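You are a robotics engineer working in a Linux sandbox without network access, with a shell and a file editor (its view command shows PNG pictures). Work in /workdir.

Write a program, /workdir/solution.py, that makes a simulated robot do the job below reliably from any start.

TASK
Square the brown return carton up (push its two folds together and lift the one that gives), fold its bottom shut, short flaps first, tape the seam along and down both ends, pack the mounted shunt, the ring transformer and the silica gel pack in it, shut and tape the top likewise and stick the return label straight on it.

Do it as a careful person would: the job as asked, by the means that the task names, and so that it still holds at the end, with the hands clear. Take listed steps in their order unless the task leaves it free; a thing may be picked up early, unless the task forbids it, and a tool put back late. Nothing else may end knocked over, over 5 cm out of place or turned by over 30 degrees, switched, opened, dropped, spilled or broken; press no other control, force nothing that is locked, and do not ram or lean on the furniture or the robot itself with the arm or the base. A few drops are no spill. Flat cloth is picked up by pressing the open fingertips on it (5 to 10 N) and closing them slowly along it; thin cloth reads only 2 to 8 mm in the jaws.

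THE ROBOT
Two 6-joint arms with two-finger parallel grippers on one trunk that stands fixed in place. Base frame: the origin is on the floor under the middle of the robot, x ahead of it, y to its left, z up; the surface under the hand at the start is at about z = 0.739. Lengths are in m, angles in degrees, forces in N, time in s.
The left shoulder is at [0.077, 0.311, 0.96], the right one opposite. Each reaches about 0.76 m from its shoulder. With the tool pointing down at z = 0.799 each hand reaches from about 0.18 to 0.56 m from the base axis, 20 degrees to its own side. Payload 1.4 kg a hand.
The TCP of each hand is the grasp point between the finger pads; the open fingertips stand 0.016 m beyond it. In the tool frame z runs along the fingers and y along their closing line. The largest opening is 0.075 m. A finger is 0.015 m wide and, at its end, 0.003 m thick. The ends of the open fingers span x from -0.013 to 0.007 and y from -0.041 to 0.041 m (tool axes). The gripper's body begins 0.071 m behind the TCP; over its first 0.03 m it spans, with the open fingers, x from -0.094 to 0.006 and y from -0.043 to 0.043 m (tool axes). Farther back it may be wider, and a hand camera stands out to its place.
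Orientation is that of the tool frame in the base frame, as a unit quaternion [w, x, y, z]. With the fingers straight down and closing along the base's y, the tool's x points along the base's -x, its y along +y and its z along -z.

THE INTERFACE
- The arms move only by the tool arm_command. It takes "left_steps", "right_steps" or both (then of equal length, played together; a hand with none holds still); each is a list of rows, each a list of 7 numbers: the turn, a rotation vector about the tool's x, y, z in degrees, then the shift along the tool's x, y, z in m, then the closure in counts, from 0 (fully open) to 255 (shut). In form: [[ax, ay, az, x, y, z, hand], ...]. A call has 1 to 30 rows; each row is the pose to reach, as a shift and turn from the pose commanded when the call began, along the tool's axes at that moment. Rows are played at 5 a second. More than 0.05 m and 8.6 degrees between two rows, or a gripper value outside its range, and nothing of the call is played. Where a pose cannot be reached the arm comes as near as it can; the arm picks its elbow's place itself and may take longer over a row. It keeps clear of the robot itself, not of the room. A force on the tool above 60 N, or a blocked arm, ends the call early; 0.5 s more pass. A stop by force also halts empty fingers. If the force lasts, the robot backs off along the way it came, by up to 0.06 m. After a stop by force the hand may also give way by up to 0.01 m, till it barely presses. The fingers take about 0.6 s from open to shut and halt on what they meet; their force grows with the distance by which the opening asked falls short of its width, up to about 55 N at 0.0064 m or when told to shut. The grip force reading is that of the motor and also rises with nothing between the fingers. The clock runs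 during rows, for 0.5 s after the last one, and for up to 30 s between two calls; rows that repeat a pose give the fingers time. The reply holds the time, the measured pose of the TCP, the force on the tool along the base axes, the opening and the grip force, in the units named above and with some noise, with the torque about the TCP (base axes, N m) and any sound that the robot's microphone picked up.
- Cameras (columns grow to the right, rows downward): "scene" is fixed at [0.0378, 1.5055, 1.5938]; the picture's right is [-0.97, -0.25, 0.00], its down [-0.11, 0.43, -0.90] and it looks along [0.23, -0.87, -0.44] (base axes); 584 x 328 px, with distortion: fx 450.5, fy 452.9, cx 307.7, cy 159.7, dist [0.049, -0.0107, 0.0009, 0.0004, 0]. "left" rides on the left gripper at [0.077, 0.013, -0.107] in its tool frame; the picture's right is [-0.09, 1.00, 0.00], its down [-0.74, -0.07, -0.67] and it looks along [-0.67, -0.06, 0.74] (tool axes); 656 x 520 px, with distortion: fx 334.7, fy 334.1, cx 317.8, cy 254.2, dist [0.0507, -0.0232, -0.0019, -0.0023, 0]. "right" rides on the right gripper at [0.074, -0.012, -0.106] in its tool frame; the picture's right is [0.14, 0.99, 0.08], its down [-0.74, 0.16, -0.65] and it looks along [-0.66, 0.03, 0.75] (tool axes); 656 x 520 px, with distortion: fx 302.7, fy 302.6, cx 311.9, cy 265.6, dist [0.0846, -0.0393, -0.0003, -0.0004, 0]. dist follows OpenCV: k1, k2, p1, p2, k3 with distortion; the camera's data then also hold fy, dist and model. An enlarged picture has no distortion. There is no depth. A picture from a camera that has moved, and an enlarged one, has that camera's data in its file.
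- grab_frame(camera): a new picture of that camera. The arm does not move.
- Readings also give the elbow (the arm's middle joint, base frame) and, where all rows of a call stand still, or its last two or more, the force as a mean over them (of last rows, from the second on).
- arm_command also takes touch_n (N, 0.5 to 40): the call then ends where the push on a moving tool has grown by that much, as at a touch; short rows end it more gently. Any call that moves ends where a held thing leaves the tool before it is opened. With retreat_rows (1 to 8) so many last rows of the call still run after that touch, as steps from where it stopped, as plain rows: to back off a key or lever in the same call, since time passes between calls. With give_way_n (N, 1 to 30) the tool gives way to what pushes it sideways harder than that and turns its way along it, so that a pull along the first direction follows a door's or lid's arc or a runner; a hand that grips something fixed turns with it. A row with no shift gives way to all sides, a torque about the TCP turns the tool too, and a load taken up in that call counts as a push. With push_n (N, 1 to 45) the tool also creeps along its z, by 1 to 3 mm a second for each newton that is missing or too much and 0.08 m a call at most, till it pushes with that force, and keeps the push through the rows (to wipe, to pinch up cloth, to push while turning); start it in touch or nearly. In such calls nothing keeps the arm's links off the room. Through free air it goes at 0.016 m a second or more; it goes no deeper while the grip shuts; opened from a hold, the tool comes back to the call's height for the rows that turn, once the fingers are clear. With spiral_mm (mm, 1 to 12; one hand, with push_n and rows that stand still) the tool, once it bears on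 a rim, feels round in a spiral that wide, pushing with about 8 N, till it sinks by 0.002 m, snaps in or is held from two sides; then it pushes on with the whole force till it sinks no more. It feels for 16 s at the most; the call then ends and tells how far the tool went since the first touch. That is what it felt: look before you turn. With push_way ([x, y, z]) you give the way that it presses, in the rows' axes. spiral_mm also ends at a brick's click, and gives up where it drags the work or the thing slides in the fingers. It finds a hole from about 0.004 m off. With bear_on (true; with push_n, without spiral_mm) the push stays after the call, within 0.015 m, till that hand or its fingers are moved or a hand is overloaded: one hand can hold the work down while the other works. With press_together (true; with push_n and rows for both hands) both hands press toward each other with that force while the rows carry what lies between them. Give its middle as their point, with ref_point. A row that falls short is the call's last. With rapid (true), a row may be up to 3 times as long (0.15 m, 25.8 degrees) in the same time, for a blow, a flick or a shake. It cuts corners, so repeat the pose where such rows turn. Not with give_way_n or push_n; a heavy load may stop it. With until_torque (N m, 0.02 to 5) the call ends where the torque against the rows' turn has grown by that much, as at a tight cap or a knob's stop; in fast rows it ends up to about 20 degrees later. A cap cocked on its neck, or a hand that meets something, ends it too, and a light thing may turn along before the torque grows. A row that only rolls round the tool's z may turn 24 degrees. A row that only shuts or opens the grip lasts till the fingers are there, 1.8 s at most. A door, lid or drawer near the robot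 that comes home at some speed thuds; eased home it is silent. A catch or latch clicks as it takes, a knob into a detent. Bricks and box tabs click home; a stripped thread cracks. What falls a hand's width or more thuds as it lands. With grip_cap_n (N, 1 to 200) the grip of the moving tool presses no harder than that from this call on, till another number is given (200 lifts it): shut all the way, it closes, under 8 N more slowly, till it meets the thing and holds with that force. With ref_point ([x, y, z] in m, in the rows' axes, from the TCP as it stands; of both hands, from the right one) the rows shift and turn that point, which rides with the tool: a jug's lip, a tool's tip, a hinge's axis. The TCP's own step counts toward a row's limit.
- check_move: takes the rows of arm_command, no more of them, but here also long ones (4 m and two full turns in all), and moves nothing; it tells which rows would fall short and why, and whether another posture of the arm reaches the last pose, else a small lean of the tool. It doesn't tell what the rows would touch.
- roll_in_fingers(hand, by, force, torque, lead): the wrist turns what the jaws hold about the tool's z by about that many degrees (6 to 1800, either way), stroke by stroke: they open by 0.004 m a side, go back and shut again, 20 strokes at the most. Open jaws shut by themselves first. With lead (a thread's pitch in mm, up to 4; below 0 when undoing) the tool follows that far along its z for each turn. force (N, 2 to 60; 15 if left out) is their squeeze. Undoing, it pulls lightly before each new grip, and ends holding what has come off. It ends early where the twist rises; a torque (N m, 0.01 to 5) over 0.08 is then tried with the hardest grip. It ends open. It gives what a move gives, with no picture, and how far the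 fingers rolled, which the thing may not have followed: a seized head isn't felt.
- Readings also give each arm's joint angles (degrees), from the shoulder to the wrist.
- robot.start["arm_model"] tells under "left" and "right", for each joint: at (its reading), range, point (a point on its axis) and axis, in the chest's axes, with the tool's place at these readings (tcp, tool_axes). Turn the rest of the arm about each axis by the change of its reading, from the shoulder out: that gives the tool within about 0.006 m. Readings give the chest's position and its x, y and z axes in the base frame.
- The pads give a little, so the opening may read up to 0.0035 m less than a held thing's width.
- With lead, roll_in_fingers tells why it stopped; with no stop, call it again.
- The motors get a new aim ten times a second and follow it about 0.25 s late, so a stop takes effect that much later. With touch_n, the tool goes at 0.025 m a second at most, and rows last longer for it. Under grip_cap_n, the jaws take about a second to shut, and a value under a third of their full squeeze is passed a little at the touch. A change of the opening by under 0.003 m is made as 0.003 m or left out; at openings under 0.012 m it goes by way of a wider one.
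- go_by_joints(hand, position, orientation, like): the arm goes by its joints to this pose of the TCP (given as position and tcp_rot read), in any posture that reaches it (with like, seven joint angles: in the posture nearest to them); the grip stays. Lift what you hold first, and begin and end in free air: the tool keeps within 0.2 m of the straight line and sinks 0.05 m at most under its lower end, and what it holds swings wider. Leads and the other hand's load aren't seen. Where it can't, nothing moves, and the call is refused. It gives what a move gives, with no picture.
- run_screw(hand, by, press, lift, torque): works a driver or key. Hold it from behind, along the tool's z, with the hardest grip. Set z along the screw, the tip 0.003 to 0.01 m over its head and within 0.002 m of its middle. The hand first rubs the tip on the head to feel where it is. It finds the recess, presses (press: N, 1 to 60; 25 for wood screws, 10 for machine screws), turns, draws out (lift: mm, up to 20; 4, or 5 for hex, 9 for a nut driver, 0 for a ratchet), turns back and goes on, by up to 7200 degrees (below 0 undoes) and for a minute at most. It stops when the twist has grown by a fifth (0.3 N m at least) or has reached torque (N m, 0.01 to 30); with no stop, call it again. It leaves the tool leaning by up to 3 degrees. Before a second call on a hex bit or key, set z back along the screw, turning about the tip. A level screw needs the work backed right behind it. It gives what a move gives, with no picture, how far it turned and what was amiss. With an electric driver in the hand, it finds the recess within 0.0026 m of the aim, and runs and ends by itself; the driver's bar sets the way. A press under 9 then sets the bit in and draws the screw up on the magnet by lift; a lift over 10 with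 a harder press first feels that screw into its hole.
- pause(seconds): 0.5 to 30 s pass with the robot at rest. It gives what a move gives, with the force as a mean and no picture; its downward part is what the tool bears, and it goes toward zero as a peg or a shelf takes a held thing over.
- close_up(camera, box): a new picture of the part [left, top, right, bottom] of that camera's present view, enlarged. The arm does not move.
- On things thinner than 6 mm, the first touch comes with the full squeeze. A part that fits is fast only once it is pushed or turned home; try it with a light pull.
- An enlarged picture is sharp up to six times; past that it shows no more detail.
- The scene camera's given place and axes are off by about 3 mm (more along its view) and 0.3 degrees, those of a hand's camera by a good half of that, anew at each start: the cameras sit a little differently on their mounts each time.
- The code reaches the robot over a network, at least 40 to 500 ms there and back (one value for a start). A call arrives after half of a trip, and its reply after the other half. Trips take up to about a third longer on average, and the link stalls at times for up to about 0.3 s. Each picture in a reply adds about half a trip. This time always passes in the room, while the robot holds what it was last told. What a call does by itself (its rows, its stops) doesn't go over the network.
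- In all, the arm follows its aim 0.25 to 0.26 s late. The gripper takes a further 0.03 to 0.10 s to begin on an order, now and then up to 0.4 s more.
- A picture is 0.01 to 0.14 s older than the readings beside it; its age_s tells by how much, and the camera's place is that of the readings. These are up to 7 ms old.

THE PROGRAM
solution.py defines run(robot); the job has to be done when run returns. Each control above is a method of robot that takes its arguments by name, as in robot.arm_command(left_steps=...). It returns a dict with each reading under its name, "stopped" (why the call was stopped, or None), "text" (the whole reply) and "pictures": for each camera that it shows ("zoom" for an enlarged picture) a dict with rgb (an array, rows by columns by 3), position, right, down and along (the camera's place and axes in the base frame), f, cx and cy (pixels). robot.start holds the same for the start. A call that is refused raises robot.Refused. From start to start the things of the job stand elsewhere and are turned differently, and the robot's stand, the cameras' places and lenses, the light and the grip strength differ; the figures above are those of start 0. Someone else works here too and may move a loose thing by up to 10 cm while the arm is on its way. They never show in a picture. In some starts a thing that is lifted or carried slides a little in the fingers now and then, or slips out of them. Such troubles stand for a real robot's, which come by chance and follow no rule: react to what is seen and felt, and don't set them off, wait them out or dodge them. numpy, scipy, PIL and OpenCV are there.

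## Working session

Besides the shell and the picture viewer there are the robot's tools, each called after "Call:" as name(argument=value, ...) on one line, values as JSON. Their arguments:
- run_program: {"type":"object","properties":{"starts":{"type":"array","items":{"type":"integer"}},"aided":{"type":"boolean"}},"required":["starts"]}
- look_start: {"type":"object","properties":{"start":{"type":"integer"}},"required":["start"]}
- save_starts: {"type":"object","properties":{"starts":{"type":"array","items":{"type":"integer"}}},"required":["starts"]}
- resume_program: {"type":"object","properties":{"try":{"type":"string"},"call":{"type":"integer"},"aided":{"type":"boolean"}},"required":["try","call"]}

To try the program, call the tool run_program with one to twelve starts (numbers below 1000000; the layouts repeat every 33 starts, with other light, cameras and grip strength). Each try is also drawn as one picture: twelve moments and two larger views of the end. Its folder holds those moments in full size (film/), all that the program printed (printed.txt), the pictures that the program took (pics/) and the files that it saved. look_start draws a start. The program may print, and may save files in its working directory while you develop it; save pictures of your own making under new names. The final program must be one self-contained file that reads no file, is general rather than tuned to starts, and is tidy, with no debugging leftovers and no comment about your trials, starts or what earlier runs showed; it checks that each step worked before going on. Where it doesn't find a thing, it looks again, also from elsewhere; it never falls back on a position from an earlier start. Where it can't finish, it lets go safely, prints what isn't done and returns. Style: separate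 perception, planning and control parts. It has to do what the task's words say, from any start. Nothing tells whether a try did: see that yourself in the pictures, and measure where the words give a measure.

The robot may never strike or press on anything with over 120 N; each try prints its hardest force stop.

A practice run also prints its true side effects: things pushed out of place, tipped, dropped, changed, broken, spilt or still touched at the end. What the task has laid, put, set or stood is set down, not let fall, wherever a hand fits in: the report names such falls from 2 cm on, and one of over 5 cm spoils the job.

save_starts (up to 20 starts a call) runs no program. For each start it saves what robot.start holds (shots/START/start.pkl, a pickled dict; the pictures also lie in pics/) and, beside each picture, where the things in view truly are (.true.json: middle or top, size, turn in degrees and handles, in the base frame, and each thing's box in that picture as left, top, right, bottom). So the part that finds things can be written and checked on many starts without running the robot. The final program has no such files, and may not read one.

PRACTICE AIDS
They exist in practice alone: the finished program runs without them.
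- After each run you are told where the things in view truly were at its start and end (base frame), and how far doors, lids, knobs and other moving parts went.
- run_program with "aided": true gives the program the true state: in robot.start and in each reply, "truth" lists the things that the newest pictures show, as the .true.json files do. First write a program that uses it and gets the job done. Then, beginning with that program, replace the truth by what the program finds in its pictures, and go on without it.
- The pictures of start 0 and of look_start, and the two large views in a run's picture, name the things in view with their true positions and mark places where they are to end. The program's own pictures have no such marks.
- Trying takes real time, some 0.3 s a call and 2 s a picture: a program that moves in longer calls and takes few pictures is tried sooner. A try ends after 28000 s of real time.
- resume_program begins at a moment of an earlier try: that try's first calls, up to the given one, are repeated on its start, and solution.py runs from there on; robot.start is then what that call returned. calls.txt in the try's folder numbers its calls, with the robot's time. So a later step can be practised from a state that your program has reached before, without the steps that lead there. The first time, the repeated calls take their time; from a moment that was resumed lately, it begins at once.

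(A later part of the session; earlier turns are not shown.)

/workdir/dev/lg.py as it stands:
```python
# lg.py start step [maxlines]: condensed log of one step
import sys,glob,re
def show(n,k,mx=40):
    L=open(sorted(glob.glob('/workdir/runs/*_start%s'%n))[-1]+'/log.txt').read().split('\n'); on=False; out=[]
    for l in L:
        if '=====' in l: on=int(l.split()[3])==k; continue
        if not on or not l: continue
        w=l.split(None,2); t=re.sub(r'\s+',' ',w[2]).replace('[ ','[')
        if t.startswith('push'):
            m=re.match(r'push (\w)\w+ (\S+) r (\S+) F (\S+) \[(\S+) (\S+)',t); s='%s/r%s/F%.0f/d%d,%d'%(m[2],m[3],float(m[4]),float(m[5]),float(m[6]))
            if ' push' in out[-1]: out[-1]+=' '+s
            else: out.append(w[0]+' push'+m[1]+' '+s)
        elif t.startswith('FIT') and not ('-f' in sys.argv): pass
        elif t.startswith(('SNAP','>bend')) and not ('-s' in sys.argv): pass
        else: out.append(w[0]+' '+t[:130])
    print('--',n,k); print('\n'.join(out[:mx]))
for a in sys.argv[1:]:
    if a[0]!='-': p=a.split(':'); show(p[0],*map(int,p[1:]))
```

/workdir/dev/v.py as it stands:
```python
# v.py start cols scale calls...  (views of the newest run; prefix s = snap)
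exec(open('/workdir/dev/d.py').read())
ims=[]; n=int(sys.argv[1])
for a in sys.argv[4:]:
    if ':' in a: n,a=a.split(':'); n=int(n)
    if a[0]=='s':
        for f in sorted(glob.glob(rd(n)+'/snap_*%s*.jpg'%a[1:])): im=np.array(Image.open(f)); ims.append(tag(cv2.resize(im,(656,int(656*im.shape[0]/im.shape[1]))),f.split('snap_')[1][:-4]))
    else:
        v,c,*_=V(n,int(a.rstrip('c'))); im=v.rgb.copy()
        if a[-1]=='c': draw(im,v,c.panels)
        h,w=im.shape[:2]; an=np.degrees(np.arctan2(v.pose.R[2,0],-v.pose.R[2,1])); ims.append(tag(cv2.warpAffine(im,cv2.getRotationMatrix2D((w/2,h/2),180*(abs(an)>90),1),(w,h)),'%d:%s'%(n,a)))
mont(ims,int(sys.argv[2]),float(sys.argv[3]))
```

```bash
cd /workdir && python3 dev/lg.py 253:5:40 253:6:70 -f
```

```text
-- 253 5
380 >tip_over
380 PAIR plan_tip_over [11. 40. 11.] [23. 48. 12.]
383 FIT [383] 0.79/115 ERR [0 -3 0] r [-0.1 0. -1.2] op 0.9 fl [0 -3 0 -1 -2 0 1 0]
387 FIT [387] 0.58/352 ERR [3 3 0] r [-0.1 0. 0.5] op 1.1 fl [-1 -3 -1 -2 -2 0 1 0]
402 FIT [400, 402] 0.80/281 ERR [-3 -4 5] r [-2.1 1.1 -0.6] op 1.8 fl [0 -2 0 0 6 3 2 3]
402 CARTON [0.499 -0.071 0.866] yaw -28 up None op 89 fl [90 90 90 90 8 0 0 0]
402 PLAN stand the carton up [14. 34. 38.] ['right']
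402 >lead_by_flaps
406 FIT [406] 0.79/261 ERR [4 6 4] r [-2.1 1.1 1.8] op 0.7 fl [0 -2 0 0 5 -3 0 2]
408 GRIP right 0.0027
418 FIT [416, 418] 0.95/412 ERR [-1 -4 0] r [0. 0. 0.1] op 0.6 fl [0 -2 0 0 1 1 -1 2]
418 FIT [416, 418] 0.95/412 ERR [-1 -4 0] r [0. 0. 0.1] op 0.6 fl [0 -2 0 0 1 1 -1 2]
418 CARTON [0.432 0.023 0.804] yaw 67 up 1 op 88 fl [90 90 90 90 0 0 0 0]
418 PLAN turn the carton [24. 39. 42.] ['right']
418 >lead_by_flaps
422 FIT [422] 0.97/325 ERR [-1 2 0] r [0.1 0.1 0.4] op 0.2 fl [0 0 0 0 -1 -1 -1 1]
424 GRIP right 0.0027
433 FIT [431, 433] 0.94/392 ERR [-2 -3 0] r [-0. 0. 0.1] op 0.8 fl [0 0 0 0 0 1 0 2]
433 CARTON [0.427 0.031 0.804] yaw 54 up 1 op 88 fl [90 90 90 90 0 0 0 0]
-- 253 6
434 >pick mounted shunt
437 GLANCE mounted shunt [437] None
439 FIND mounted shunt [439] None
439 FIND mounted shunt [] None
441 FIND mounted shunt [441] [0.482 0.128] 159 m 0.67 v 0.54 s 1.07 ERR [38. -117.] -39.8
443 FIND mounted shunt [443] [0.578 0.025] 132 m 0.71 v 0.95 s 1.02 ERR [133. -220.] -66.2
443 >pull mounted shunt
443 PLAN reach the mounted shunt [50. -12. 26.] []
458 FIND mounted shunt [458] None
458 FIND mounted shunt [] None
460 FIND mounted shunt [460] None
460 FIND mounted shunt [460] [0.229 0.139] 149 m 0.63 v 0.94 s 0.98 ERR [-216. -106.] -49.5
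462 FIND mounted shunt [462] None
462 FIND mounted shunt [460, 462] None
464 FIND mounted shunt [464] None
464 FIND mounted shunt [462, 464] None
466 FIND mounted shunt [466] None
466 FIND mounted shunt [464, 466] None
468 FIND mounted shunt [468] None
468 FIND mounted shunt [466, 468] None
470 FIND mounted shunt [470] [0.444 0.248] 20 m 0.67 v 1.00 s 0.98 ERR [-1. 3.] 2.0
470 pulled True hook False
470 >pick mounted shunt
473 GLANCE mounted shunt [473] [0.441 0.246] 18 m 0.83 v 1.00 s 0.98 ERR [-4. 1.] 0.0
475 GRIP left 0.0343
476 WEIGHT 2.0 left 3
476 PACK [-15. 51.673 16.072] z [-0.174 0.401 -0.9 ] tilt 24 beside 1000 gaps [68. 21. 21. 21. 14. 10. 1.] m 38
479 FIT [479] 0.04/370 ERR [71 -42 -21] r [80.1 45.9 38.1] op 0.7 fl [0 0 0 0 -2 -1 0 1]
479 TROUBLE Trouble while trying to pack the mounted shunt: the carton has moved.
479 >let_go
482 PARK mounted shunt [0.398 0.268] 13
482 >put mounted shunt
484 NOTE heard thud
484 STOP stopped in row 11 (left hand): the held thing left the tool; the commanded pose is now the measured one
484 FAIL put a move was stopped: stopped in row 11 (left hand): the held thing left the tool; the commanded pose is now the measured o
484 FAIL let_go a move was stopped: stopped in row 11 (left hand): the held thing left the tool; the commanded pose is now the measure
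484 TROUBLE Trouble while trying to pack the mounted shunt: a move was stopped: stopped in row 11 (left hand): the held thing left the
484 >let_go
494 FIT [491, 494] 0.04/426 ERR [68 -22 -21] r [79.6 47.3 40.5] op -2.6 fl [0 0 0 0 2 6 -4 2]
494 FIT [491, 494] 0.32/368 ERR [-11 52 -21] r [89.7 7.1 -0.4] op 3.8 fl [0 0 0 0 5 5 -3 14]
498 FIT [496, 498] 0.13/374 ERR [6 66 -21] r [78.1 50.5 43.8] op 0.6 fl [0 0 0 0 -5 1 -5 -2]
498 FIT [496, 498] 0.40/359 ERR [-8 54 -21] r [89.7 7.3 -0.3] op 3.1 fl [0 0 0 0 -5 11 -2 6]
498 FIT [496, 498] 0.31/288 ERR [21 61 18] r [73.9 -64.1 68.2] op 15.6 fl [0 0 0 0 0 -3 -2 1]
498 FIT [496, 498] 0.79/303 ERR [-7 77 0] r [-179.3 -15.3 0.2] op 5.5 fl [0 0 0 0 -4 2 -4 1]
498 FIT [496, 498] 0.35/324 ERR [-52 56 21] r [63.9 74.4 -70. ] op -11.8 fl [0 0 0 0 -13 1 -8 -1]
498 FIT [496, 498] 0.74/313 ERR [-2 3 0] r [0. -0.1 -0.2] op -0.3 fl [0 0 0 0 -2 -1 -1 0]
498 CARTON [0.346 0.145 0.826] yaw 5 up None op 93 fl [90 90 90 90 0 0 0 0]
500 FIND mounted shunt [500] [0.419 0.266] 21 m 0.68 v 1.00 s 0.98 ERR [-1. 3.] 0.2
500 PLAN stand the carton up [13. 37. 24.] ['right']
500 >lead_by_flaps
505 FIT [505] 0.45/261 ERR [-7 77 0] r [-179.5 -13.4 0.2] op 4.2 fl [0 0 0 0 0 -1 -4 1]
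509 FAIL pinch the fingers missed the flap
509 FAIL lead_by_flaps the fingers missed the flap
509 TROUBLE Trouble while trying to pack the mounted shunt: the fingers missed the flap.
509 >let_go
517 FIT [515, 517] 0.67/393 ERR [-13 75 0] r [-178.5 -22.7 0.2] op 4.1 fl [0 0 0 0 -4 0 2 4]
517 CARTON [0.337 0.179 0.826] yaw 7 up None op 92 fl [90 90 90 90 0 0 0 0]
517 PLAN stand the carton up [15. 34. 24.] ['right']
517 >lead_by_flaps
521 FIT [521] 0.44/260 ERR [-16 74 0] r [-178.6 -22.4 0.2] op 4.4 fl [0 0 0 0 0 -3 -2 1]
525 FAIL pinch the fingers missed the flap
525 FAIL lead_by_flaps the fingers missed the flap
525 TROUBLE Trouble while trying to pack the mounted shunt: the fingers missed the flap.
525 >let_go
533 FIT [531, 533] 0.78/325 ERR [-3 74 0] r [179.9 6.7 -0.2] op 3.2 fl [0 0 0 0 -3 1 1 1]
533 CARTON [0.346 0.215 0.826] yaw 2 up None op 91 fl [90 90 90 90 0 0 0 0]
533 PLAN stand the carton up [14. 26. 24.] ['right']
533 >lead_by_flaps
537 FIT [537] 0.46/255 ERR [-12 75 0] r [179.9 5. -0.2] op 4.1 fl [0 0 0 0 0 -4 -2 1]
541 FAIL pinch the fingers missed the flap
```

```bash
cd /workdir && python3 dev/v.py 253 3 0.8 437 439 441 443 460 470; grep -n "mounted shunt" runs/082_start253/log.txt | head -5; sed -n 1,200p src/d_finding.py
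```

```text
9:58 t153 FIND mounted shunt [51, 53] [0.446 0.247] 18 m 0.82 v 1.00 s 0.96 ERR [1. 2.] -0.6
10:60 t162 FIND mounted shunt [60] [0.445 0.246] 18 m 0.61 v 1.00 s 0.97 ERR [0. 1.] -0.2
200:434 t1042 ===== 6 pack the mounted shunt
201:434 t1042 >pick mounted shunt
202:437 t1049 GLANCE mounted shunt [437] None
# ======================================================================== perception: finding things on the table


def block(x, y, z):
    return corners(*zip(x, y, z))


def disc(x, y, radius, z):
    angle, height = grid(range(0, 360, 20), z)
    return vectors(x + radius * cosd(angle), y + radius * sind(angle), height)


class Looks:
    """How a thing looks: convex parts (points, kind of surface, weight), the lowest first.

    Its origin lies `level` above the table, its markings `top` above that, and its size varies by `spread`."""

    def __init__(self, level, top, spread, *parts):
        self.level, self.top, self.spread, self.parts = level, top, spread, parts
        self.radius = max(norm(points[:, :2]).max() for points, _, _ in parts)


FLAT, PACKED_SHUNT, STUCK_LABEL = 'flat carton', 'shunt in the carton', 'label on the carton'
LOOKS = {
    SHUNT: Looks(0, .02, .05, (block((-.0625, .0625), (-.018, .018), (0, .009)), 'black', 1),
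                 (block((-.0545, -.023), (-.0127, .0127), (.016, .023)), 'brass', .5),
                 (block((.023, .0545), (-.0127, .0127), (.016, .023)), 'brass', .5)),
    RING: Looks(0, .025, .05, (disc(0, 0, .0275, (0, .032)), 'red', 1),
                (block((-.018, .018), (.024, .043), (0, .032)), 'red', 1), (disc(0, 0, .01, (.033,)), 'hole', .5)),
    SILICA: Looks(0, .028, .05, (block((-.0425, .0425), (-.026, .026), (.02, .028)), 'white', .1),
                  (block((-.03, .03), (.004, .013), (.028, .028)), 'blue', 1),
                  (block((-.03, .03), (-.0135, -.0045), (.028, .028)), 'blue', 1)),
    GUN: Looks(.029, .022, 0, (block((-.1535, -.023), (-.0285, -.0065), (-.021, .021)), 'red', 1),
               (disc(.034, .008, .054, (-.024, .024)), 'warm', .1), (disc(.034, .008, .036, (.026,)), 'red', 1)),
    LABEL: Looks(.075, 0, 0, (block((-.06, .06), (-.026, .084), (-.01, 0)), 'dark', 1),
                 (block((-.038, .038), (-.057, .057), (0, 0)), 'white', 1),
                 (block((-.029, .029), (-.004, .046), (0, 0)), 'print', .3),
                 (block((-.028, .028), (-.041, -.019), (0, 0)), 'grey', .3)),
    FLAT: Looks(CARD / 2, .008, 0, (block((-.11, .26), (-.13, .13), (0, .01)), 'card', 1))}
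LOOKS[STUCK_LABEL] = Looks(0, 0, 0, *LOOKS[LABEL].parts[1:])
LOOKS[PACKED_SHUNT] = Looks(0, .02, .05, LOOKS[SHUNT].parts[0],
                            (block((-.023, .023), (-.011, .011), (.018, .02)), 'warm', .1),
                            *((points, 'bright', 3) for points, _, _ in LOOKS[SHUNT].parts[1:]))


def closing(image, size):
    return cv2.morphologyEx(image, cv2.MORPH_CLOSE, np.ones((size, size), np.uint8))


def surface_kinds(view, pixels, step):
    """How well each cell of a grid, `step` metres fine, shows each kind of surface."""
    light, red, yellow = np.moveaxis(view.sample(view.colour, pixels) - np.float32([0, *view.grey]), 2, 0)
    stroke, around = (int(size / step + 0.5) * 2 + 1 for size in (0.003, 0.03))
    shade = light - cv2.dilate(cv2.blur(light, (3, 3)), np.ones((around, around), np.uint8))
    paper, warmth, glow = closing(shade, stroke), red + yellow, light - np.median(light[light > 0])
    white, black = ramp(paper, -.65, -.35) * ramp(warmth, .3, .2), ramp(shade, -.6, -.95)
    ruby = ramp(red - .8 * yellow, .08, .2)
    return {'light': light, 'dark': ramp(shade, -.45, -.75), 'black': black, 'white': white,
            'print': np.minimum(4 * cv2.blur(white * ramp(paper - shade, .06, .2), (2 * stroke - 1,) * 2), 1),
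            'grey': ramp(cv2.blur(shade, (stroke, stroke)), -.08, -.18) * ramp(paper, -.8, -.6), 'red': ruby,
            'brass': 1.3 * ramp(yellow - red, .05, .2), 'card': view.sample(view.card, pixels),
            'blue': 2.2 * white * ramp(closing(warmth, 2 * stroke + 1) - warmth, .04, .11) * ramp(warmth, -.04, -.12),
            'warm': ramp(warmth, .25, .4), 'hole': np.maximum(black, 1 - ruby), 'bright': ramp(glow, .35, .65)}


class Chart:
    """Pictures laid onto one level square. Columns run along x and rows along y."""

    def __init__(self, views, centre, radius, step):
        u = np.arange(-radius, radius, step)
        self.step, self.points = step, centre + vectors(u[None], u[:, None], 0)
        self.eyes, self.seen, self.kinds = [], [], []
        for view in views:
            line = view.pose.p - self.points
            seen = view.sees(self.points) & (line[..., 2] > 0.35 * norm(line))
            if seen.mean() > 0.02:
                self.eyes.append(view.pose.p)
                self.seen.append(seen * np.float32(np.minimum(0.45 / norm(line), 1) ** 2))
                self.kinds.append(surface_kinds(view, view.project(self.points), step))

    def mean(self, kind, unseen=0.4):
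        total = sum(seen * kinds[kind] for seen, kinds in zip(self.seen, self.kinds))
        return np.float32((total + 0.05 * unseen) / (sum(self.seen) + 0.05))

    def _paint(self, looks, pose, scale, eye, corner, size):
        """Which part of a thing covers each cell of a window, as seen from a place."""
        image = np.zeros(size, np.uint8)
        for number, (points, _, _) in enumerate(looks.parts, 1):
            rays = pose(points * scale) - eye
            cells = (eye + rays * (corner[2] - eye[2]) / np.minimum(rays[:, 2:], -0.01) - corner)[:, :2] / self.step
            cells -= 0.4 * np.sign(cells - cells.mean(0))
            cv2.fillConvexPoly(image, cv2.convexHull(np.rint(16 * cells).astype(np.int32)), number, shift=4)
        return image

    def guesses(self, looks, allowed, count):
        """The places and turns at which a thing's top view matches best."""
        half = int(looks.radius / self.step) + 2
        means = {kind: self.mean(kind) - 0.5 for _, kind, _ in looks.parts}
        corner, yaws, scores = np.array([-half * self.step, -half * self.step, 0]), np.arange(0, 360, 10.0), []
        for yaw in yaws:
            image = self._paint(looks, Pose(0 * X, rot(Z, yaw)), 1, 100 * Z, corner, (2 * half + 1,) * 2)
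            parts = [cv2.filter2D(means[kind], -1, np.float32(image == k) / (image == k).sum())
                     for k, (_, kind, _) in enumerate(looks.parts, 1)]
            scores.append(np.where(allowed, np.mean(parts, 0) + np.min(parts, 0), -9))
        best, found = np.max(scores, 0), []
        for _ in range(count):
            cell = np.unravel_index(best.argmax(), best.shape)
            if best[cell] > -0.6:
                found.append((self.points[cell] - looks.top * Z, yaws[np.argmax([s[cell] for s in scores])]))
            best[norm(self.points - self.points[cell]) < 0.6 * looks.radius] = -9
        return found

    def refine(self, looks, place, yaw, scale=1.0):
        """Fit a thing's outlines near a guess."""
        reach = looks.radius * 1.15 + 0.04
        low, high = (np.maximum((place + s * reach - self.points[0, 0]) / self.step, 0).astype(int) for s in (-1, 1))
        window = np.s_[low[1]:high[1], low[0]:high[0]]
        corner, size = self.points[low[1], low[0]], self.seen[0][window].shape
        near = norm((self.points[window] - place)[..., :2]) < looks.radius
        k = np.argmax([(seen[window][near] > 0).mean() ** 3 * unit(eye - place)[2] / norm(eye - place)
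                       for seen, eye in zip(self.seen, self.eyes)])
        seen, weights = self.seen[k][window] > 0, np.array([weight for _, _, weight in looks.parts])

        def unpack(x):
            return Pose(place + 0.01 * np.array([x[0], x[1], 0]), rot(Z, yaw + 8 * x[2])), scale + looks.spread * x[3]

        def tally(x):
            image = self._paint(looks, *unpack(x), self.eyes[k], corner, size)
            parts = [(image == j, self.kinds[k][kind][window]) for j, (_, kind, _) in enumerate(looks.parts, 1)]
            return np.array([(kind[part] @ seen[part], seen[part].sum(), part.sum()) for part, kind in parts]).T

        def cost(x):
            matched, shown, _ = tally(x)
            return (2 * x[3] ** 2 + 0.2 * x[:3] @ x[:3]) * 1e-5 / self.step ** 2 - weights @ (matched - 0.5 * shown)

        x = np.zeros(4)
        for width in (1, 0.3):
            x = minimize(cost, x, method='Nelder-Mead', options={
                'initial_simplex': x + width * (np.eye(5, 4) - 0.2), 'xatol': 0.02, 'fatol': 1, 'maxfev': 150}).x
        matched, shown, whole = tally(x)
        shares = np.minimum((matched + 3) / (shown + 5), 1)
        return Sighting(*unpack(x), (shares.mean() + shares.min()) / 2, shown @ weights / (whole @ weights + 1))


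class Sighting:
    """Where a thing was seen, its size against the usual one, how well it matched and how much of it showed."""

    def __init__(self, pose, scale, match, visible):
        self.pose, self.scale, self.match, self.visible = pose, scale, match, visible


def find_thing(name, views, table, near, within, taken=Boxes()):
    """The best sighting of a thing within some distance of a point and outside other things, or None."""
    looks = LOOKS[name]
    radius = within + looks.radius + 0.03
    chart = Chart(views, np.array([*near[:2], table + looks.level + looks.top]), radius, max(0.001, radius / 190))
    if not chart.eyes:
        return None
    allowed = (norm((chart.points - near)[..., :2]) < within) & (taken.distance(chart.points) > 0.005)
    guesses = chart.guesses(looks, allowed, 3 if within > 0.05 else 1)
    found = [chart.refine(looks, place, yaw + turn) for place, yaw in guesses for turn in (0, 180)]
    return max((s for s in found if s.match > 0.6 and s.visible > 0.4), key=lambda s: s.match, default=None)


def confirm_thing(thing, view):
    """A sighting of a thing close to where it is taken to be, or None."""
    looks = LOOKS[thing.name]
    chart = Chart([view], thing.pose.p + looks.top * Z, 1.15 * looks.radius + 0.04, 0.001)
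    if not chart.eyes:
        return None
    sighting = chart.refine(looks, thing.pose.p, heading(thing.pose.R[:, 0]), thing.scale)
    return sighting if sighting.match > 0.6 and sighting.visible > 0.15 else None


TABLE_WIDTH = 1.2


def find_table(views, inside):
    """The table's frame (middle of its near edge, x away from it) and its half width, from a point on it."""
    chart = Chart(views, inside, 0.9, 0.005)
    slopes, weight = 0, 0.05
    for seen, kinds in zip(chart.seen, chart.kinds):
        seen = cv2.erode(seen, np.ones((7, 7)))
        change = np.dstack(np.gradient(cv2.GaussianBlur(kinds['light'], (0, 0), 1))[::-1])
        slopes, weight = slopes + seen[..., None] * change / (norm(change)[..., None] + 0.05), weight + seen
    slopes, places = (slopes / weight[..., None]).reshape(-1, 2), (chart.points - inside)[..., :2].reshape(-1, 2)

    def edge(outward, least, span):
        """How much the pictures darken outward at each distance."""
        near = (places @ outward > least) & (np.abs(places @ [-outward[1], outward[0]]) < span)
        bins = np.rint(places[near] @ outward / 0.005).astype(int)
        votes = np.bincount(bins, -slopes[near] @ outward, len(distances))
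        return np.convolve(votes[:len(distances)], [1, 2, 1], 'same')

    def edges(yaw):
        x, y = rot(Z, yaw)[:2, :2].T
        front, sides = edge(-x, 0.1, 0.5), np.add.outer(edge(y, 0.3, 0.2), edge(-y, 0.3, 0.2))
        sides[np.abs(np.add.outer(distances, distances) - TABLE_WIDTH) > 0.025] = -np.inf
        best = [front.argmax(), *np.unravel_index(sides.argmax(), sides.shape)]
        return front.max() + sides.max(), yaw, *distances[best]
```

View /workdir/dev/m.png

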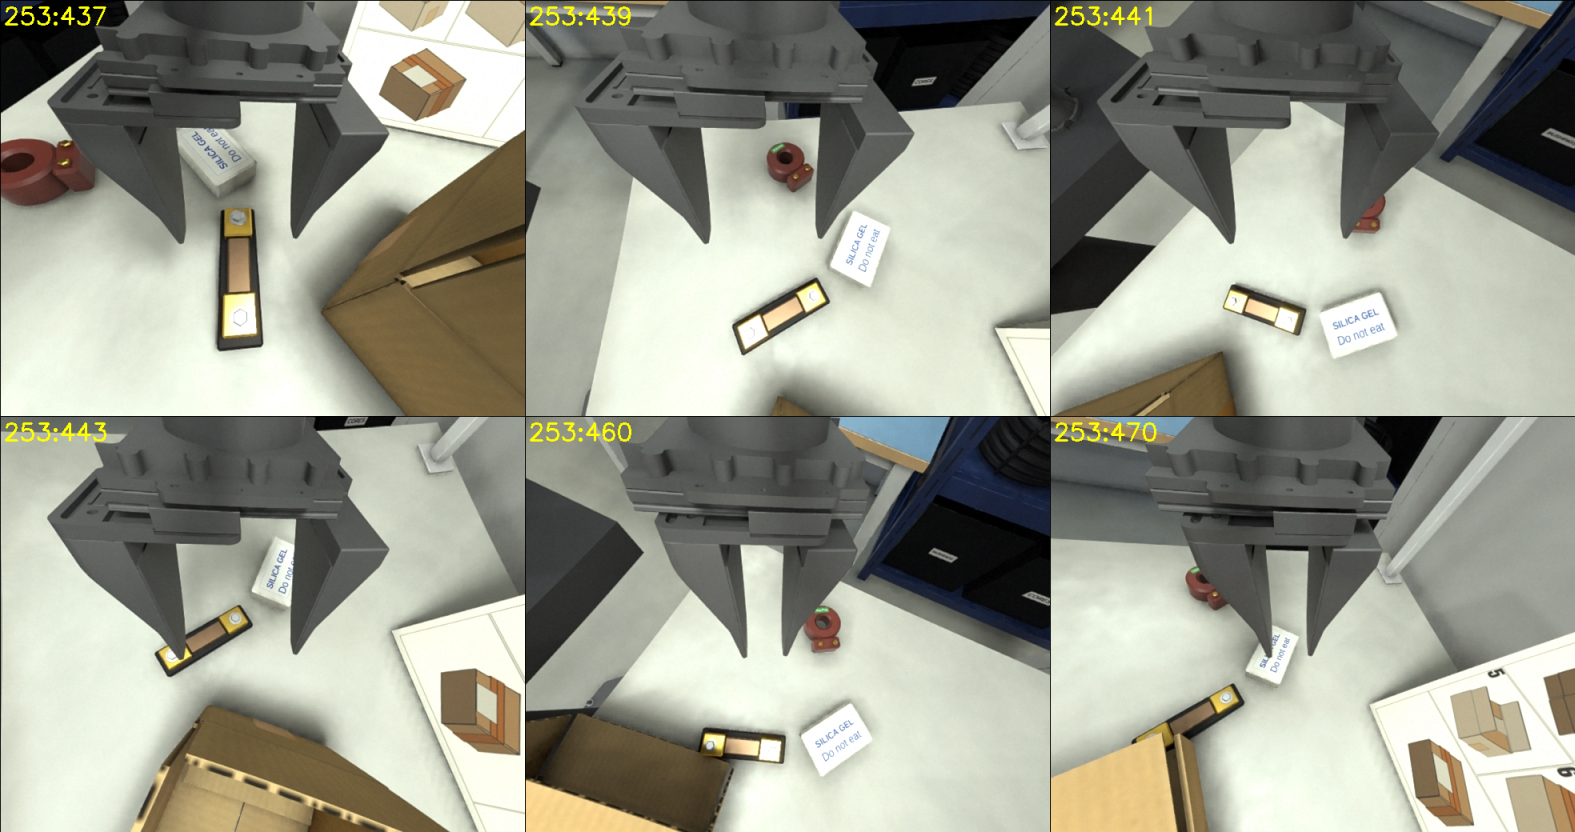

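```bash
cd /workdir && python3 dev/lg.py 262:0:60 262:6:20 262:7:24 260:6:30 260:7:30 260:8:30
```

```text
-- 262 0
8 FLAT None
10 FLAT ERR [-4 -27 0] r [-0.1 -0.1 1.8] op 0.0 fl [0 0 0 0 0 0 0 0]
45 CAL 14 ERR [-3 3 2] r [-0. -0. 0.3] op 0.0 fl [0 0 0 0 0 0 0 0]
55 DESK [0.347 -0.211 0.742] 5.999999999993977 0.5875 leaflet [0.758 0.188 0.742]
55 FIND tape gun [52, 54] [0.565 -0.231] 39 m 0.92 v 1.00 s 1.00 ERR [1. -2.] 0.2
57 FIND tape gun [57] [0.565 -0.226] 38 m 0.75 v 0.99 s 1.00 ERR [0. 3.] -0.2
57 FIND return label [52, 54] None
59 FIND return label [59] None
59 FIND return label [54, 59] None
61 FIND return label [61] [0.769 -0.391] -55 m 0.76 v 0.97 s 1.00 ERR [5. 2.] 0.5
61 FIND mounted shunt [52, 54] [0.539 0.43 ] 37 m 0.62 v 1.00 s 0.98 ERR [0. 3.] -0.2
63 FIND mounted shunt [63] [0.539 0.431] 37 m 0.74 v 1.00 s 0.99 ERR [0. 4.] -0.7
63 FIND ring transformer [52, 54] [0.379 0.366] 32 m 0.84 v 1.00 s 0.94 ERR [0. 2.] 0.2
65 FIND ring transformer [65] [0.377 0.364] 31 m 0.87 v 1.00 s 0.96 ERR [-2. 1.] 0.0
65 FIND silica gel pack [52, 54] None
67 FIND silica gel pack [67] None
67 FIND silica gel pack [54, 67] None
69 FIND silica gel pack [69] None
69 FIND silica gel pack [67, 69] None
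71 FIND silica gel pack [71] None
71 FIND silica gel pack [69, 71] None
73 FIND silica gel pack [73] None
73 FIND silica gel pack [71, 73] None
75 FIND silica gel pack [75] None
75 FIND silica gel pack [73, 75] None
77 FIND silica gel pack [77] None
77 FIND silica gel pack [75, 77] None
79 FIND silica gel pack [79] None
79 TROUBLE Trouble while trying to find the things: the silica gel pack was not found.
79 >let_go
84 CARTON [0.534 0.069 0.749] yaw -71 up None op 2 fl [0 0 0 0 0 0 0 0]
87 FLAT ERR [-1 -3 0] r [-0. 0. -0.5] op 0.0 fl [0 0 0 0 0 0 0 0]
123 CAL 14 ERR [-4 2 0] r [-0. -0. 0.3] op 0.0 fl [0 0 0 0 0 0 0 0]
134 DESK [0.323 0.009 0.74 ] 5.999999999993977 0.605 leaflet [0.756 0.196 0.74 ]
134 FIND tape gun [130, 132] [0.564 -0.23 ] 39 m 0.87 v 0.89 s 1.00 ERR [0. 1.] 1.2
136 FIND tape gun [136] [0.563 -0.229] 39 m 0.84 v 0.99 s 1.00 ERR [-1. 1.] 1.1
136 FIND return label [130, 132] [0.764 -0.399] -55 m 0.89 v 1.00 s 1.00 ERR [1. -3.] 0.7
138 FIND return label [138] [0.764 -0.4 ] -55 m 0.91 v 1.00 s 1.00 ERR [1. -5.] 0.6
138 FIND mounted shunt [130, 132] [0.539 0.43 ] 38 m 0.90 v 1.00 s 0.99 ERR [1. 5.] 0.6
140 FIND mounted shunt [140] [0.538 0.427] 37 m 0.95 v 1.00 s 0.99 ERR [0. 1.] -0.3
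140 FIND ring transformer [130, 132] [0.497 0.755] 24 m 0.87 v 1.00 s 1.02 ERR [118. 393.] -7.4
142 FIND ring transformer [142] [0.514 0.858] 147 m 0.78 v 0.97 s 1.00 ERR [136. 495.] 115.6
142 FIND silica gel pack [130, 132] [0.667 0.483] -156 m 1.00 v 1.00 s 1.03 ERR [1. 1.] 0.9
144 FIND silica gel pack [144] [0.667 0.48 ] 23 m 1.00 v 1.00 s 1.05 ERR [1. -1.] 0.2
-- 262 6
537 PARK mounted shunt [0.54 0.434] -69
537 >pick mounted shunt
540 GLANCE mounted shunt [540] [0.54 0.432] 37 m 0.89 v 1.00 s 1.00 ERR [1. 7.] -0.4
544 GRIP left 0.0348
545 WEIGHT 2.0 left 5
545 >put mounted shunt
546 >set_down mounted shunt
550 >pick mounted shunt
553 GLANCE mounted shunt [553] [0.539 0.439] -68 m 0.90 v 1.00 s 0.99 ERR [-0. 5.] 0.9
556 GRIP left 0.0348
557 WEIGHT 2.0 left 4
557 PACK [-15. 47.702 16.248] z [-0.174 0.401 -0.9 ] tilt 24 beside 1000 gaps [68. 21. 21. 21. 14. 10. 5.] m 37
561 >set_down mounted shunt
569 CARTON [0.425 0.026 0.798] yaw 54 up 1 op 88 fl [90 90 90 90 0 0 0 0]
572 FIND mounted shunt [572] [0.464 0.013] 53 m 0.82 v 1.00 s 0.98 ERR [-0. -2.] -0.2
-- 262 7
575 FIND ring transformer [575] [0.475 0.92 ] 95 m 0.75 v 0.60 s 0.97 ERR [96. 558.] 64.2
575 >pull ring transformer
575 PLAN reach the ring transformer [16. 30. 21.] []
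589 FIND ring transformer [589] [0.489 0.897] -1 m 0.78 v 1.00 s 1.04 ERR [110. 535.] -31.9
589 pulled True hook False
589 >pull ring transformer
589 PLAN reach the ring transformer [14. 30. 24.] []
603 FIND ring transformer [603] [0.486 0.894] -3 m 0.75 v 1.00 s 1.06 ERR [107. 532.] -34.5
603 pulled False hook False
603 >pull ring transformer
603 FAIL best_of no arm can reach the ring transformer
603 FAIL pull no arm can reach the ring transformer
603 FAIL pull no arm can reach the ring transformer
603 TROUBLE Trouble while trying to pack the ring transformer: no arm can reach the ring transformer.
603 >let_go
608 CARTON [0.421 0.025 0.798] yaw 54 up 1 op 88 fl [90 90 90 90 0 0 0 0]
610 FIND ring transformer [610] [0.458 0.94 ] -86 m 0.66 v 1.00 s 0.94 ERR [79. 578.] -117.0
610 >pull ring transformer
610 PLAN reach the ring transformer [15. 28. 21.] []
624 FIND ring transformer [624] [0.469 0.9 ] -94 m 0.70 v 1.00 s 1.01 ERR [90. 538.] -125.7
624 pulled True hook False
624 >pull ring transformer
624 PLAN reach the ring transformer [15. 24. 24.] []
638 FIND ring transformer [638] [0.487 0.902] -2 m 0.77 v 1.00 s 1.03 ERR [108. 539.] -33.0
-- 260 6
436 >pick mounted shunt
439 GLANCE mounted shunt [439] [0.391 0.392] 96 m 0.89 v 1.00 s 0.98 ERR [2. 5.] 0.2
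441 GRIP left 0.0334
442 WEIGHT 2.0 left 3
442 PACK [-15. 51.663 16.011] z [-0.174 0.401 -0.9 ] tilt 24 beside 1000 gaps [67. 22. 22. 21. 14. 10. 1.] m 32
444 NOTE heard thud
444 STOP stopped in row 10 (left hand): the held thing left the tool; the commanded pose is now the measured one
444 TROUBLE Trouble while trying to pack the mounted shunt: a move was stopped: stopped in row 10 (left hand): the held thing left the
444 >let_go
454 CARTON [0.426 0.025 0.797] yaw -128 up 1 op 89 fl [90 90 90 90 0 0 0 0]
457 FIND mounted shunt [457] None
459 FIND mounted shunt [459] None
461 FIND mounted shunt [461] None
463 FIND mounted shunt [463] None
463 FIND mounted shunt [] None
465 FIND mounted shunt [465] [0.451 0.131] 145 m 0.66 v 0.41 s 1.02 ERR [-141. -189.] 53.6
-- 260 7
466 >pick ring transformer
469 GLANCE ring transformer [469] [0.506 0.264] 132 m 0.80 v 1.00 s 1.05 ERR [1. 2.] -0.3
474 GRIP left 0.0581
475 STOP stopped in row 8 (left hand): the held thing left the tool; the commanded pose is now the measured one
475 FAIL go a move was stopped: stopped in row 8 (left hand): the held thing left the tool; the commanded pose is now the measured one
475 FAIL pick a move was stopped: stopped in row 8 (left hand): the held thing left the tool; the commanded pose is now the measured o
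475 TROUBLE Trouble while trying to pack the ring transformer: a move was stopped: stopped in row 8 (left hand): the held thing left t
475 >let_go
485 CARTON [0.428 0.026 0.797] yaw -128 up 1 op 88 fl [90 90 90 90 0 0 0 0]
487 FIND ring transformer [487] None
489 FIND ring transformer [489] None
491 FIND ring transformer [491] None
493 FIND ring transformer [493] [0.501 0.271] 128 m 0.79 v 1.00 s 1.04 ERR [1. 2.] -2.5
493 >pick ring transformer
496 GLANCE ring transformer [496] [0.499 0.267] 130 m 0.77 v 1.00 s 1.06 ERR [-1. -1.] -1.3
501 GRIP left 0.0574
503 WEIGHT 8.7 left -1
503 PACK [65. 12.617 13.769] z [0.5 0.268 -0.824] tilt 18 beside 119 gaps [59. 23. 12. 12. 9. 6. 4.] m 40
506 >set_down ring transformer
514 CARTON [0.425 0.023 0.797] yaw -129 up 1 op 87 fl [90 90 90 90 0 0 0 0]
516 FIND ring transformer [516] [0.393 -0.029] 105 m 0.80 v 1.00 s 1.04 ERR [-1. -2.] 0.5
-- 260 8
517 >pick silica gel pack
520 GLANCE silica gel pack [520] [0.433 0.496] 172 m 0.96 v 1.00 s 0.96 ERR [1. 7.] -0.6
525 GRIP left 0.0495
526 STOP stopped in row 8 (left hand): the held thing left the tool; the commanded pose is now the measured one
526 FAIL go a move was stopped: stopped in row 8 (left hand): the held thing left the tool; the commanded pose is now the measured one
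526 FAIL pick a move was stopped: stopped in row 8 (left hand): the held thing left the tool; the commanded pose is now the measured o
526 TROUBLE Trouble while trying to pack the silica gel pack: a move was stopped: stopped in row 8 (left hand): the held thing left th
526 >let_go
536 CARTON [0.423 0.021 0.797] yaw -129 up 1 op 88 fl [90 90 90 90 0 0 0 0]
538 FIND silica gel pack [538] None
540 FIND silica gel pack [540] None
542 FIND silica gel pack [542] None
544 FIND silica gel pack [544] [0.433 0.498] 172 m 0.97 v 1.00 s 0.96 ERR [2. 7.] -0.1
544 >pick silica gel pack
547 GLANCE silica gel pack [547] [0.433 0.498] 172 m 0.97 v 1.00 s 0.96 ERR [2. 7.] 0.0
552 GRIP left 0.0491
554 WEIGHT 2.1 left 4
554 PACK [-30. 5.454 5.206] z [-0.174 0.205 -0.963] tilt 12 beside 11 gaps [60. 24. 19. 18. 15. 10. 6.] m 32
557 >set_down silica gel pack
565 CARTON [0.423 0.024 0.797] yaw -129 up 1 op 88 fl [90 90 90 90 0 0 0 0]
567 FIND silica gel pack [567] [0.452 0.039] -130 m 0.96 v 1.00 s 0.95 ERR [2. -3.] -0.8
```

```bash
cd /workdir && sed -n 1,95p src/c_vision.py; cat src/e_planning.py
```

```text
# ======================================================================== perception: pictures and edge fitting


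class View:
    """A picture with its camera. `free` marks the pixels that the robot does not hide."""

    def __init__(self, camera, picture, pose, joints=None):
        self.camera, self.rgb, self.pose, self.joints = camera, picture['rgb'], pose, joints
        self.f = np.array([picture['f'], picture.get('fy', picture['f'])])
        self.c = np.array([picture['cx'], picture['cy']])
        self.dist = np.array(picture.get('dist', np.zeros(5)), float)
        self.free = np.ones(self.rgb.shape[:2], np.uint8)
        log = np.log(cv2.GaussianBlur(self.rgb.astype(np.float32), (0, 0), 0.8) + 6)
        self.colour = np.dstack([log[..., :2].mean(2), log[..., 0] - log[..., 1], log[..., 1] - log[..., 2]])
        self.grey = self.tint = self.card = None

    def _pixels(self, d):
        z = np.maximum(d[..., 2], 1e-3)
        x, y = np.clip(d[..., 0] / z, -3, 3), np.clip(d[..., 1] / z, -3, 3)
        k1, k2, p1, p2, k3 = self.dist
        r2 = np.minimum(x * x + y * y, 2.2)
        k = 1 + r2 * (k1 + r2 * (k2 + r2 * k3))
        return self.c + self.f * np.stack([x * k + 2 * p1 * x * y + p2 * (r2 + 2 * x * x),
                                           y * k + p1 * (r2 + 2 * y * y) + 2 * p2 * x * y], -1)

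    def project(self, points):
        return self._pixels(self.pose.local(points))

    def depth(self, points):
        return self.pose.local(points)[..., 2]

    def rays(self, pixels):
        pixels = np.asarray(pixels, float)
        d = np.concatenate([(pixels - self.c) / self.f, np.ones(pixels.shape[:-1] + (1,))], -1)
        for _ in range(4):
            d[..., :2] += (pixels - self._pixels(d)) / self.f
        return d @ self.pose.R.T

    def on_plane(self, pixels, height):
        d = self.rays(pixels)
        return self.pose.p + d * ((height - self.pose.p[2]) / np.minimum(d[..., 2], -1e-3))[..., None]

    def hide(self, points, grow=4):
        """Mark the convex hull of these points as hidden."""
        points = points[self.depth(points) > 0.01]
        if len(points) > 2:
            hull = cv2.convexHull(self.project(points).astype(np.int32))
            cv2.fillConvexPoly(self.free, hull, 0)
            cv2.polylines(self.free, [hull], True, 0, 2 * grow)

    def hide_balls(self, centres, radii):
        for pixel, depth, radius in zip(self.project(centres), self.depth(centres), radii):
            if depth > radius:
                cv2.circle(self.free, tuple(int(c) for c in pixel), int(self.f[0] * (radius + 0.008) / depth), 0, -1)

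    @staticmethod
    def sample(image, pixels):
        shape = pixels.shape[:-1]
        grid = pixels.reshape(-1, shape[-1], 2).astype(np.float32)
        values = cv2.remap(image, grid[..., 0], grid[..., 1], cv2.INTER_LINEAR, borderMode=cv2.BORDER_CONSTANT)
        return values.reshape(shape + image.shape[2:])

    def sees(self, points):
        return (self.depth(points) > 0.03) & (self.sample(self.free, self.project(points)) > 0)

    def balance(self, grey=None, tint=None):
        """Find the hue of the table and of the card, unless they are given, and how like card each pixel is."""
        colours = self.colour[self.free > 0][::7]
        hues = colours[colours[:, 0] > np.percentile(colours[:, 0], 35), 1:]
        if grey is None:
            counts, a, b = np.histogram2d(*hues.T, bins=30, range=[[-.25, .2], [-.15, .3]])
            i, j = np.unravel_index(cv2.GaussianBlur(counts, (0, 0), 1.5).argmax(), counts.shape)
            grey = np.array([a[i], b[j]]) + 0.0075
        if tint is None:
            brown = hues[np.all((hues - grey > [.1, .15]) & (hues - grey < [.3, .45]), 1)] - grey
            tint = np.median(brown, 0) if len(brown) > 100 else np.array([.19, .29])
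        self.grey, self.tint = grey, tint
        hue = self.colour[..., 1:] - grey
        along, off = hue @ tint / (tint @ tint), np.abs(hue @ [tint[1], -tint[0]]) / norm(tint)
        self.card = (ramp(along, .4, .7) * ramp(along, 1.9, 1.6) * ramp(off, .16, .1)).astype(np.float32)


def ramp(value, zero, one):
    return np.clip((value - zero) / (one - zero), 0, 1)


AGAINST_ROOM, AGAINST_CUT, AGAINST_CARD = range(3)


def visible_rims(view, panels, spacing=7):
    """Visible points on the rims of the panels' broad faces.

    Gives each point's panel, its place on that, its pixel, the outward normal and what lies beyond it."""
    index, local, along, inward = [], [], [], []
    for b, (c, R, h) in enumerate(zip(panels.C, panels.R, panels.H)):
# ======================================================================== planning: clearance and ways

ROBOT_BODY = (Boxes.between([-.1, -.5, .825], [.163, .5, .895]) + Boxes.between([-.2, -.07, 0], [.03, .07, 1.8])
              + Boxes.between([.02, .25, .89], [.11, .35, .98]) + Boxes.between([.02, -.35, .89], [.11, -.25, .98]))


class Space:
    """What one arm, with what it holds, has to keep clear of."""

    def __init__(self, model, tool_balls, obstacles, other_balls):
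        self.model, self.tool_balls = model, tool_balls
        self.obstacles, self.other_balls = obstacles + ROBOT_BODY, other_balls

    def clearance(self, q):
        centres, radii = arm_balls(self.model, np.atleast_2d(q), self.tool_balls)
        gap = (self.obstacles.distance(centres) - radii).min(1)
        if self.other_balls is not None:
            others, other_radii = self.other_balls
            square = (centres ** 2).sum(2)[..., None] + (others ** 2).sum(1) - 2 * centres @ others.T
            gap = np.minimum(gap, (np.sqrt(np.maximum(square, 0)) - radii[:, None] - other_radii).min((1, 2)) - 0.01)
        return gap

    def find_way(self, start, goal, margin):
        """Joint angles along a free way: straight if that is free, else by two growing trees."""
        ends = np.array([start, goal])
        end_gaps = np.minimum(self.clearance(ends) - 0.003, margin)

        def free(a, b):
            q = np.linspace(a, b, int(np.abs(b - a).max() / 2.5) + 2)
            from_ends = np.abs(q[:, None] - ends).max(2)
            needed = np.minimum((end_gaps + 0.0012 * np.maximum(from_ends - 2, 0)).min(1), margin)
            return np.all(self.clearance(q) >= needed)

        if free(start, goal):
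            return [start, goal]
        rng = np.random.default_rng(0)
        low = np.maximum(ends.min(0) - [30, 50, 50, 50, 40, 40], JOINT_LOW + [3, 3, 15, 3, 12, 3])
        high = np.minimum(ends.max(0) + [30, 20, 30, 50, 40, 40], JOINT_HIGH - [3, 3, 12, 3, 12, 3])
        trees = [[[start]], [[goal]]]
        for k in range(700):
            grown, other = trees[k % 2], trees[1 - k % 2]
            target = rng.uniform(low, high)
            branch = min(grown, key=lambda b: norm(b[-1] - target))
            node = branch[-1] + (target - branch[-1]) * min(1, rng.uniform(10, 60) / norm(target - branch[-1]))
            if not free(branch[-1], node):
                continue
            grown.append(branch + [node])
            meeting = min(other, key=lambda b: norm(b[-1] - node))
            if free(node, meeting[-1]):
                way = grown[-1] + meeting[::-1]
                return shorten(way if k % 2 == 0 else way[::-1], free, rng)
        if margin > 0.01:
            return self.find_way(start, goal, margin - 0.008)
        raise Failure('no free way for the %s arm' % self.model.hand)


def shorten(way, free, rng):
    for _ in range(30):
        if len(way) < 3:
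            break
        i, j = sorted(rng.choice(len(way) - 1, 2, replace=False))
        a, b = (way[k] + rng.choice([rng.uniform(), end]) * (way[k + 1] - way[k]) for k, end in ((i, 0), (j, 1)))
        if free(a, b):
            way = way[:i + 1] + [a, b] + way[j + 1:]
            way = [q for k, q in enumerate(way) if k == 0 or norm(q - way[k - 1]) > 1e-6]
    return way


def varied_postures(postures, start, count, spares):
    """Some of these postures that differ most, in a handy order, and a few more to spare."""
    chosen, tour = [np.argmin(norm(postures - start))], [start]
    while len(chosen) < count + spares:
        chosen.append(np.argmax(norm((postures[:, None] - postures[chosen]) * [2, 1.5, 1.5, 1, 1, .6]).min(1)))
    first = chosen[:count]
    while first:
        tour.append(postures[first.pop(np.argmin(norm(postures[first] - tour[-1])))])
    return tour[1:] + list(postures[chosen[count:]])


class Step:
    """A tool pose to reach, with the closure and the force that the tool is to exert there (None: as before)."""

    def __init__(self, pose, grip=None, force=None):
        self.pose, self.grip, self.force = pose, grip, force


def ball_gaps(a, b):
    """Least distance between two sets of balls, for any leading indices."""
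    square = (a[0] ** 2).sum(-1)[..., None] + (b[0] ** 2).sum(-1)[..., None, :] - 2 * a[0] @ np.swapaxes(b[0], -1, -2)
    return (np.sqrt(np.maximum(square, 0)) - a[1][:, None] - b[1]).min((-1, -2))


def merit(value, enough):
    """Up to 1 for a margin that is large enough, and far below 0 for one that is used up."""
    return np.minimum(value / enough, 1) + 3 * np.minimum(value / enough - 0.2, 0)


class Options:
    """The best of many ways (n x m poses) that one hand could take.

    The whole arm keeps clear of `room`. All of it but the last `bare` metres of the fingers keeps clear of `work`,
    which is given once or for each of the m stages. `forces` are those that the tool is to exert at the stages.
    Postures near those at which the arm has fallen short count against a way.
    `index`, `score` and `ways` list the best ones; `scores` rates all, with minus infinity for those that won't do."""

    def __init__(self, arm, ways, room, work=Boxes(), cost=0.0, opening=0.0, forces=np.zeros(3),
                 bare=0.035, keep=50, least=0):
        q = arm.model.joints(ways)
        asked = q + arm.twist(q, np.asarray(forces), arm.point) + arm.twist(q, arm.weight * Z, arm.middle)
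        jump = np.abs(np.diff(q, axis=1, prepend=q[:, :1])).max(2)
        margin = np.min([joint_margin(q), joint_margin(asked), 75 - jump], (0, 2))
        repeats = sum(ramp(np.abs(q - posture).max(2).min(1), 20, 8) for posture in arm.shortfalls)
        score = merit(margin, 15) - cost - 2 * repeats
        best = np.argsort(-score)[:max(1, min(15 * keep, (margin > 0).sum()))]
        tool = np.vstack([gripper_balls(opening), arm.load_balls])
        centres, radii = arm_balls(arm.model, q[best], tool)
        counted = np.ones(len(radii), bool)
        counted[:len(tool)] = tool[:, 2] < TIP[2] - bare
        counted[len(tool) - len(arm.load_balls):len(tool)] = bare == 0
        stages = [work] * q.shape[1] if isinstance(work, Boxes) else work
        work_gap = np.min([(w.distance(centres[:, k, counted]) - radii[counted]).min(1)
                           for k, w in enumerate(stages)], 0)
        told, told_radii = arm_balls(arm.model.as_read(), asked[best], gripper_balls(opening))
        room_gap = np.minimum(((room + ROBOT_BODY).distance(centres) - radii).min((1, 2)),
                              (ROBOT_BODY.distance(told) - told_radii).min((1, 2)) - 0.005)
        score = score[best] + 2 * merit(room_gap, 0.025) + 2 * merit(work_gap, 0.012)
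        self.scores = np.full(len(q), -np.inf)
        self.scores[best] = np.where((margin[best] > least) & (np.minimum(room_gap, work_gap) > -0.002), score, -np.inf)
        kept = np.argsort(-score)[:keep]
        self.index, self.score, self.ways = best[kept], score[kept], ways[best[kept]]
        self.margins = np.column_stack([margin[self.index], 1e3 * room_gap[kept], 1e3 * work_gap[kept]])
        self.true, self.told = (centres[kept], radii), (told[kept], told_radii)

    def beside(self, other, enough):
        """The best pair of ways for both hands: its score and its rank among the options of each hand."""
        gaps = np.array([np.minimum(ball_gaps((self.true[0][k], self.true[1]), other.true),
                                    ball_gaps((self.told[0][k], self.told[1]), other.told) - 0.01).min(1)
                         for k in range(len(self.index))])
        score = self.score[:, None] + other.score + 2 * merit(gaps, enough)
        i, j = np.unravel_index(score.argmax(), score.shape)
        return score[i, j], i, j
```

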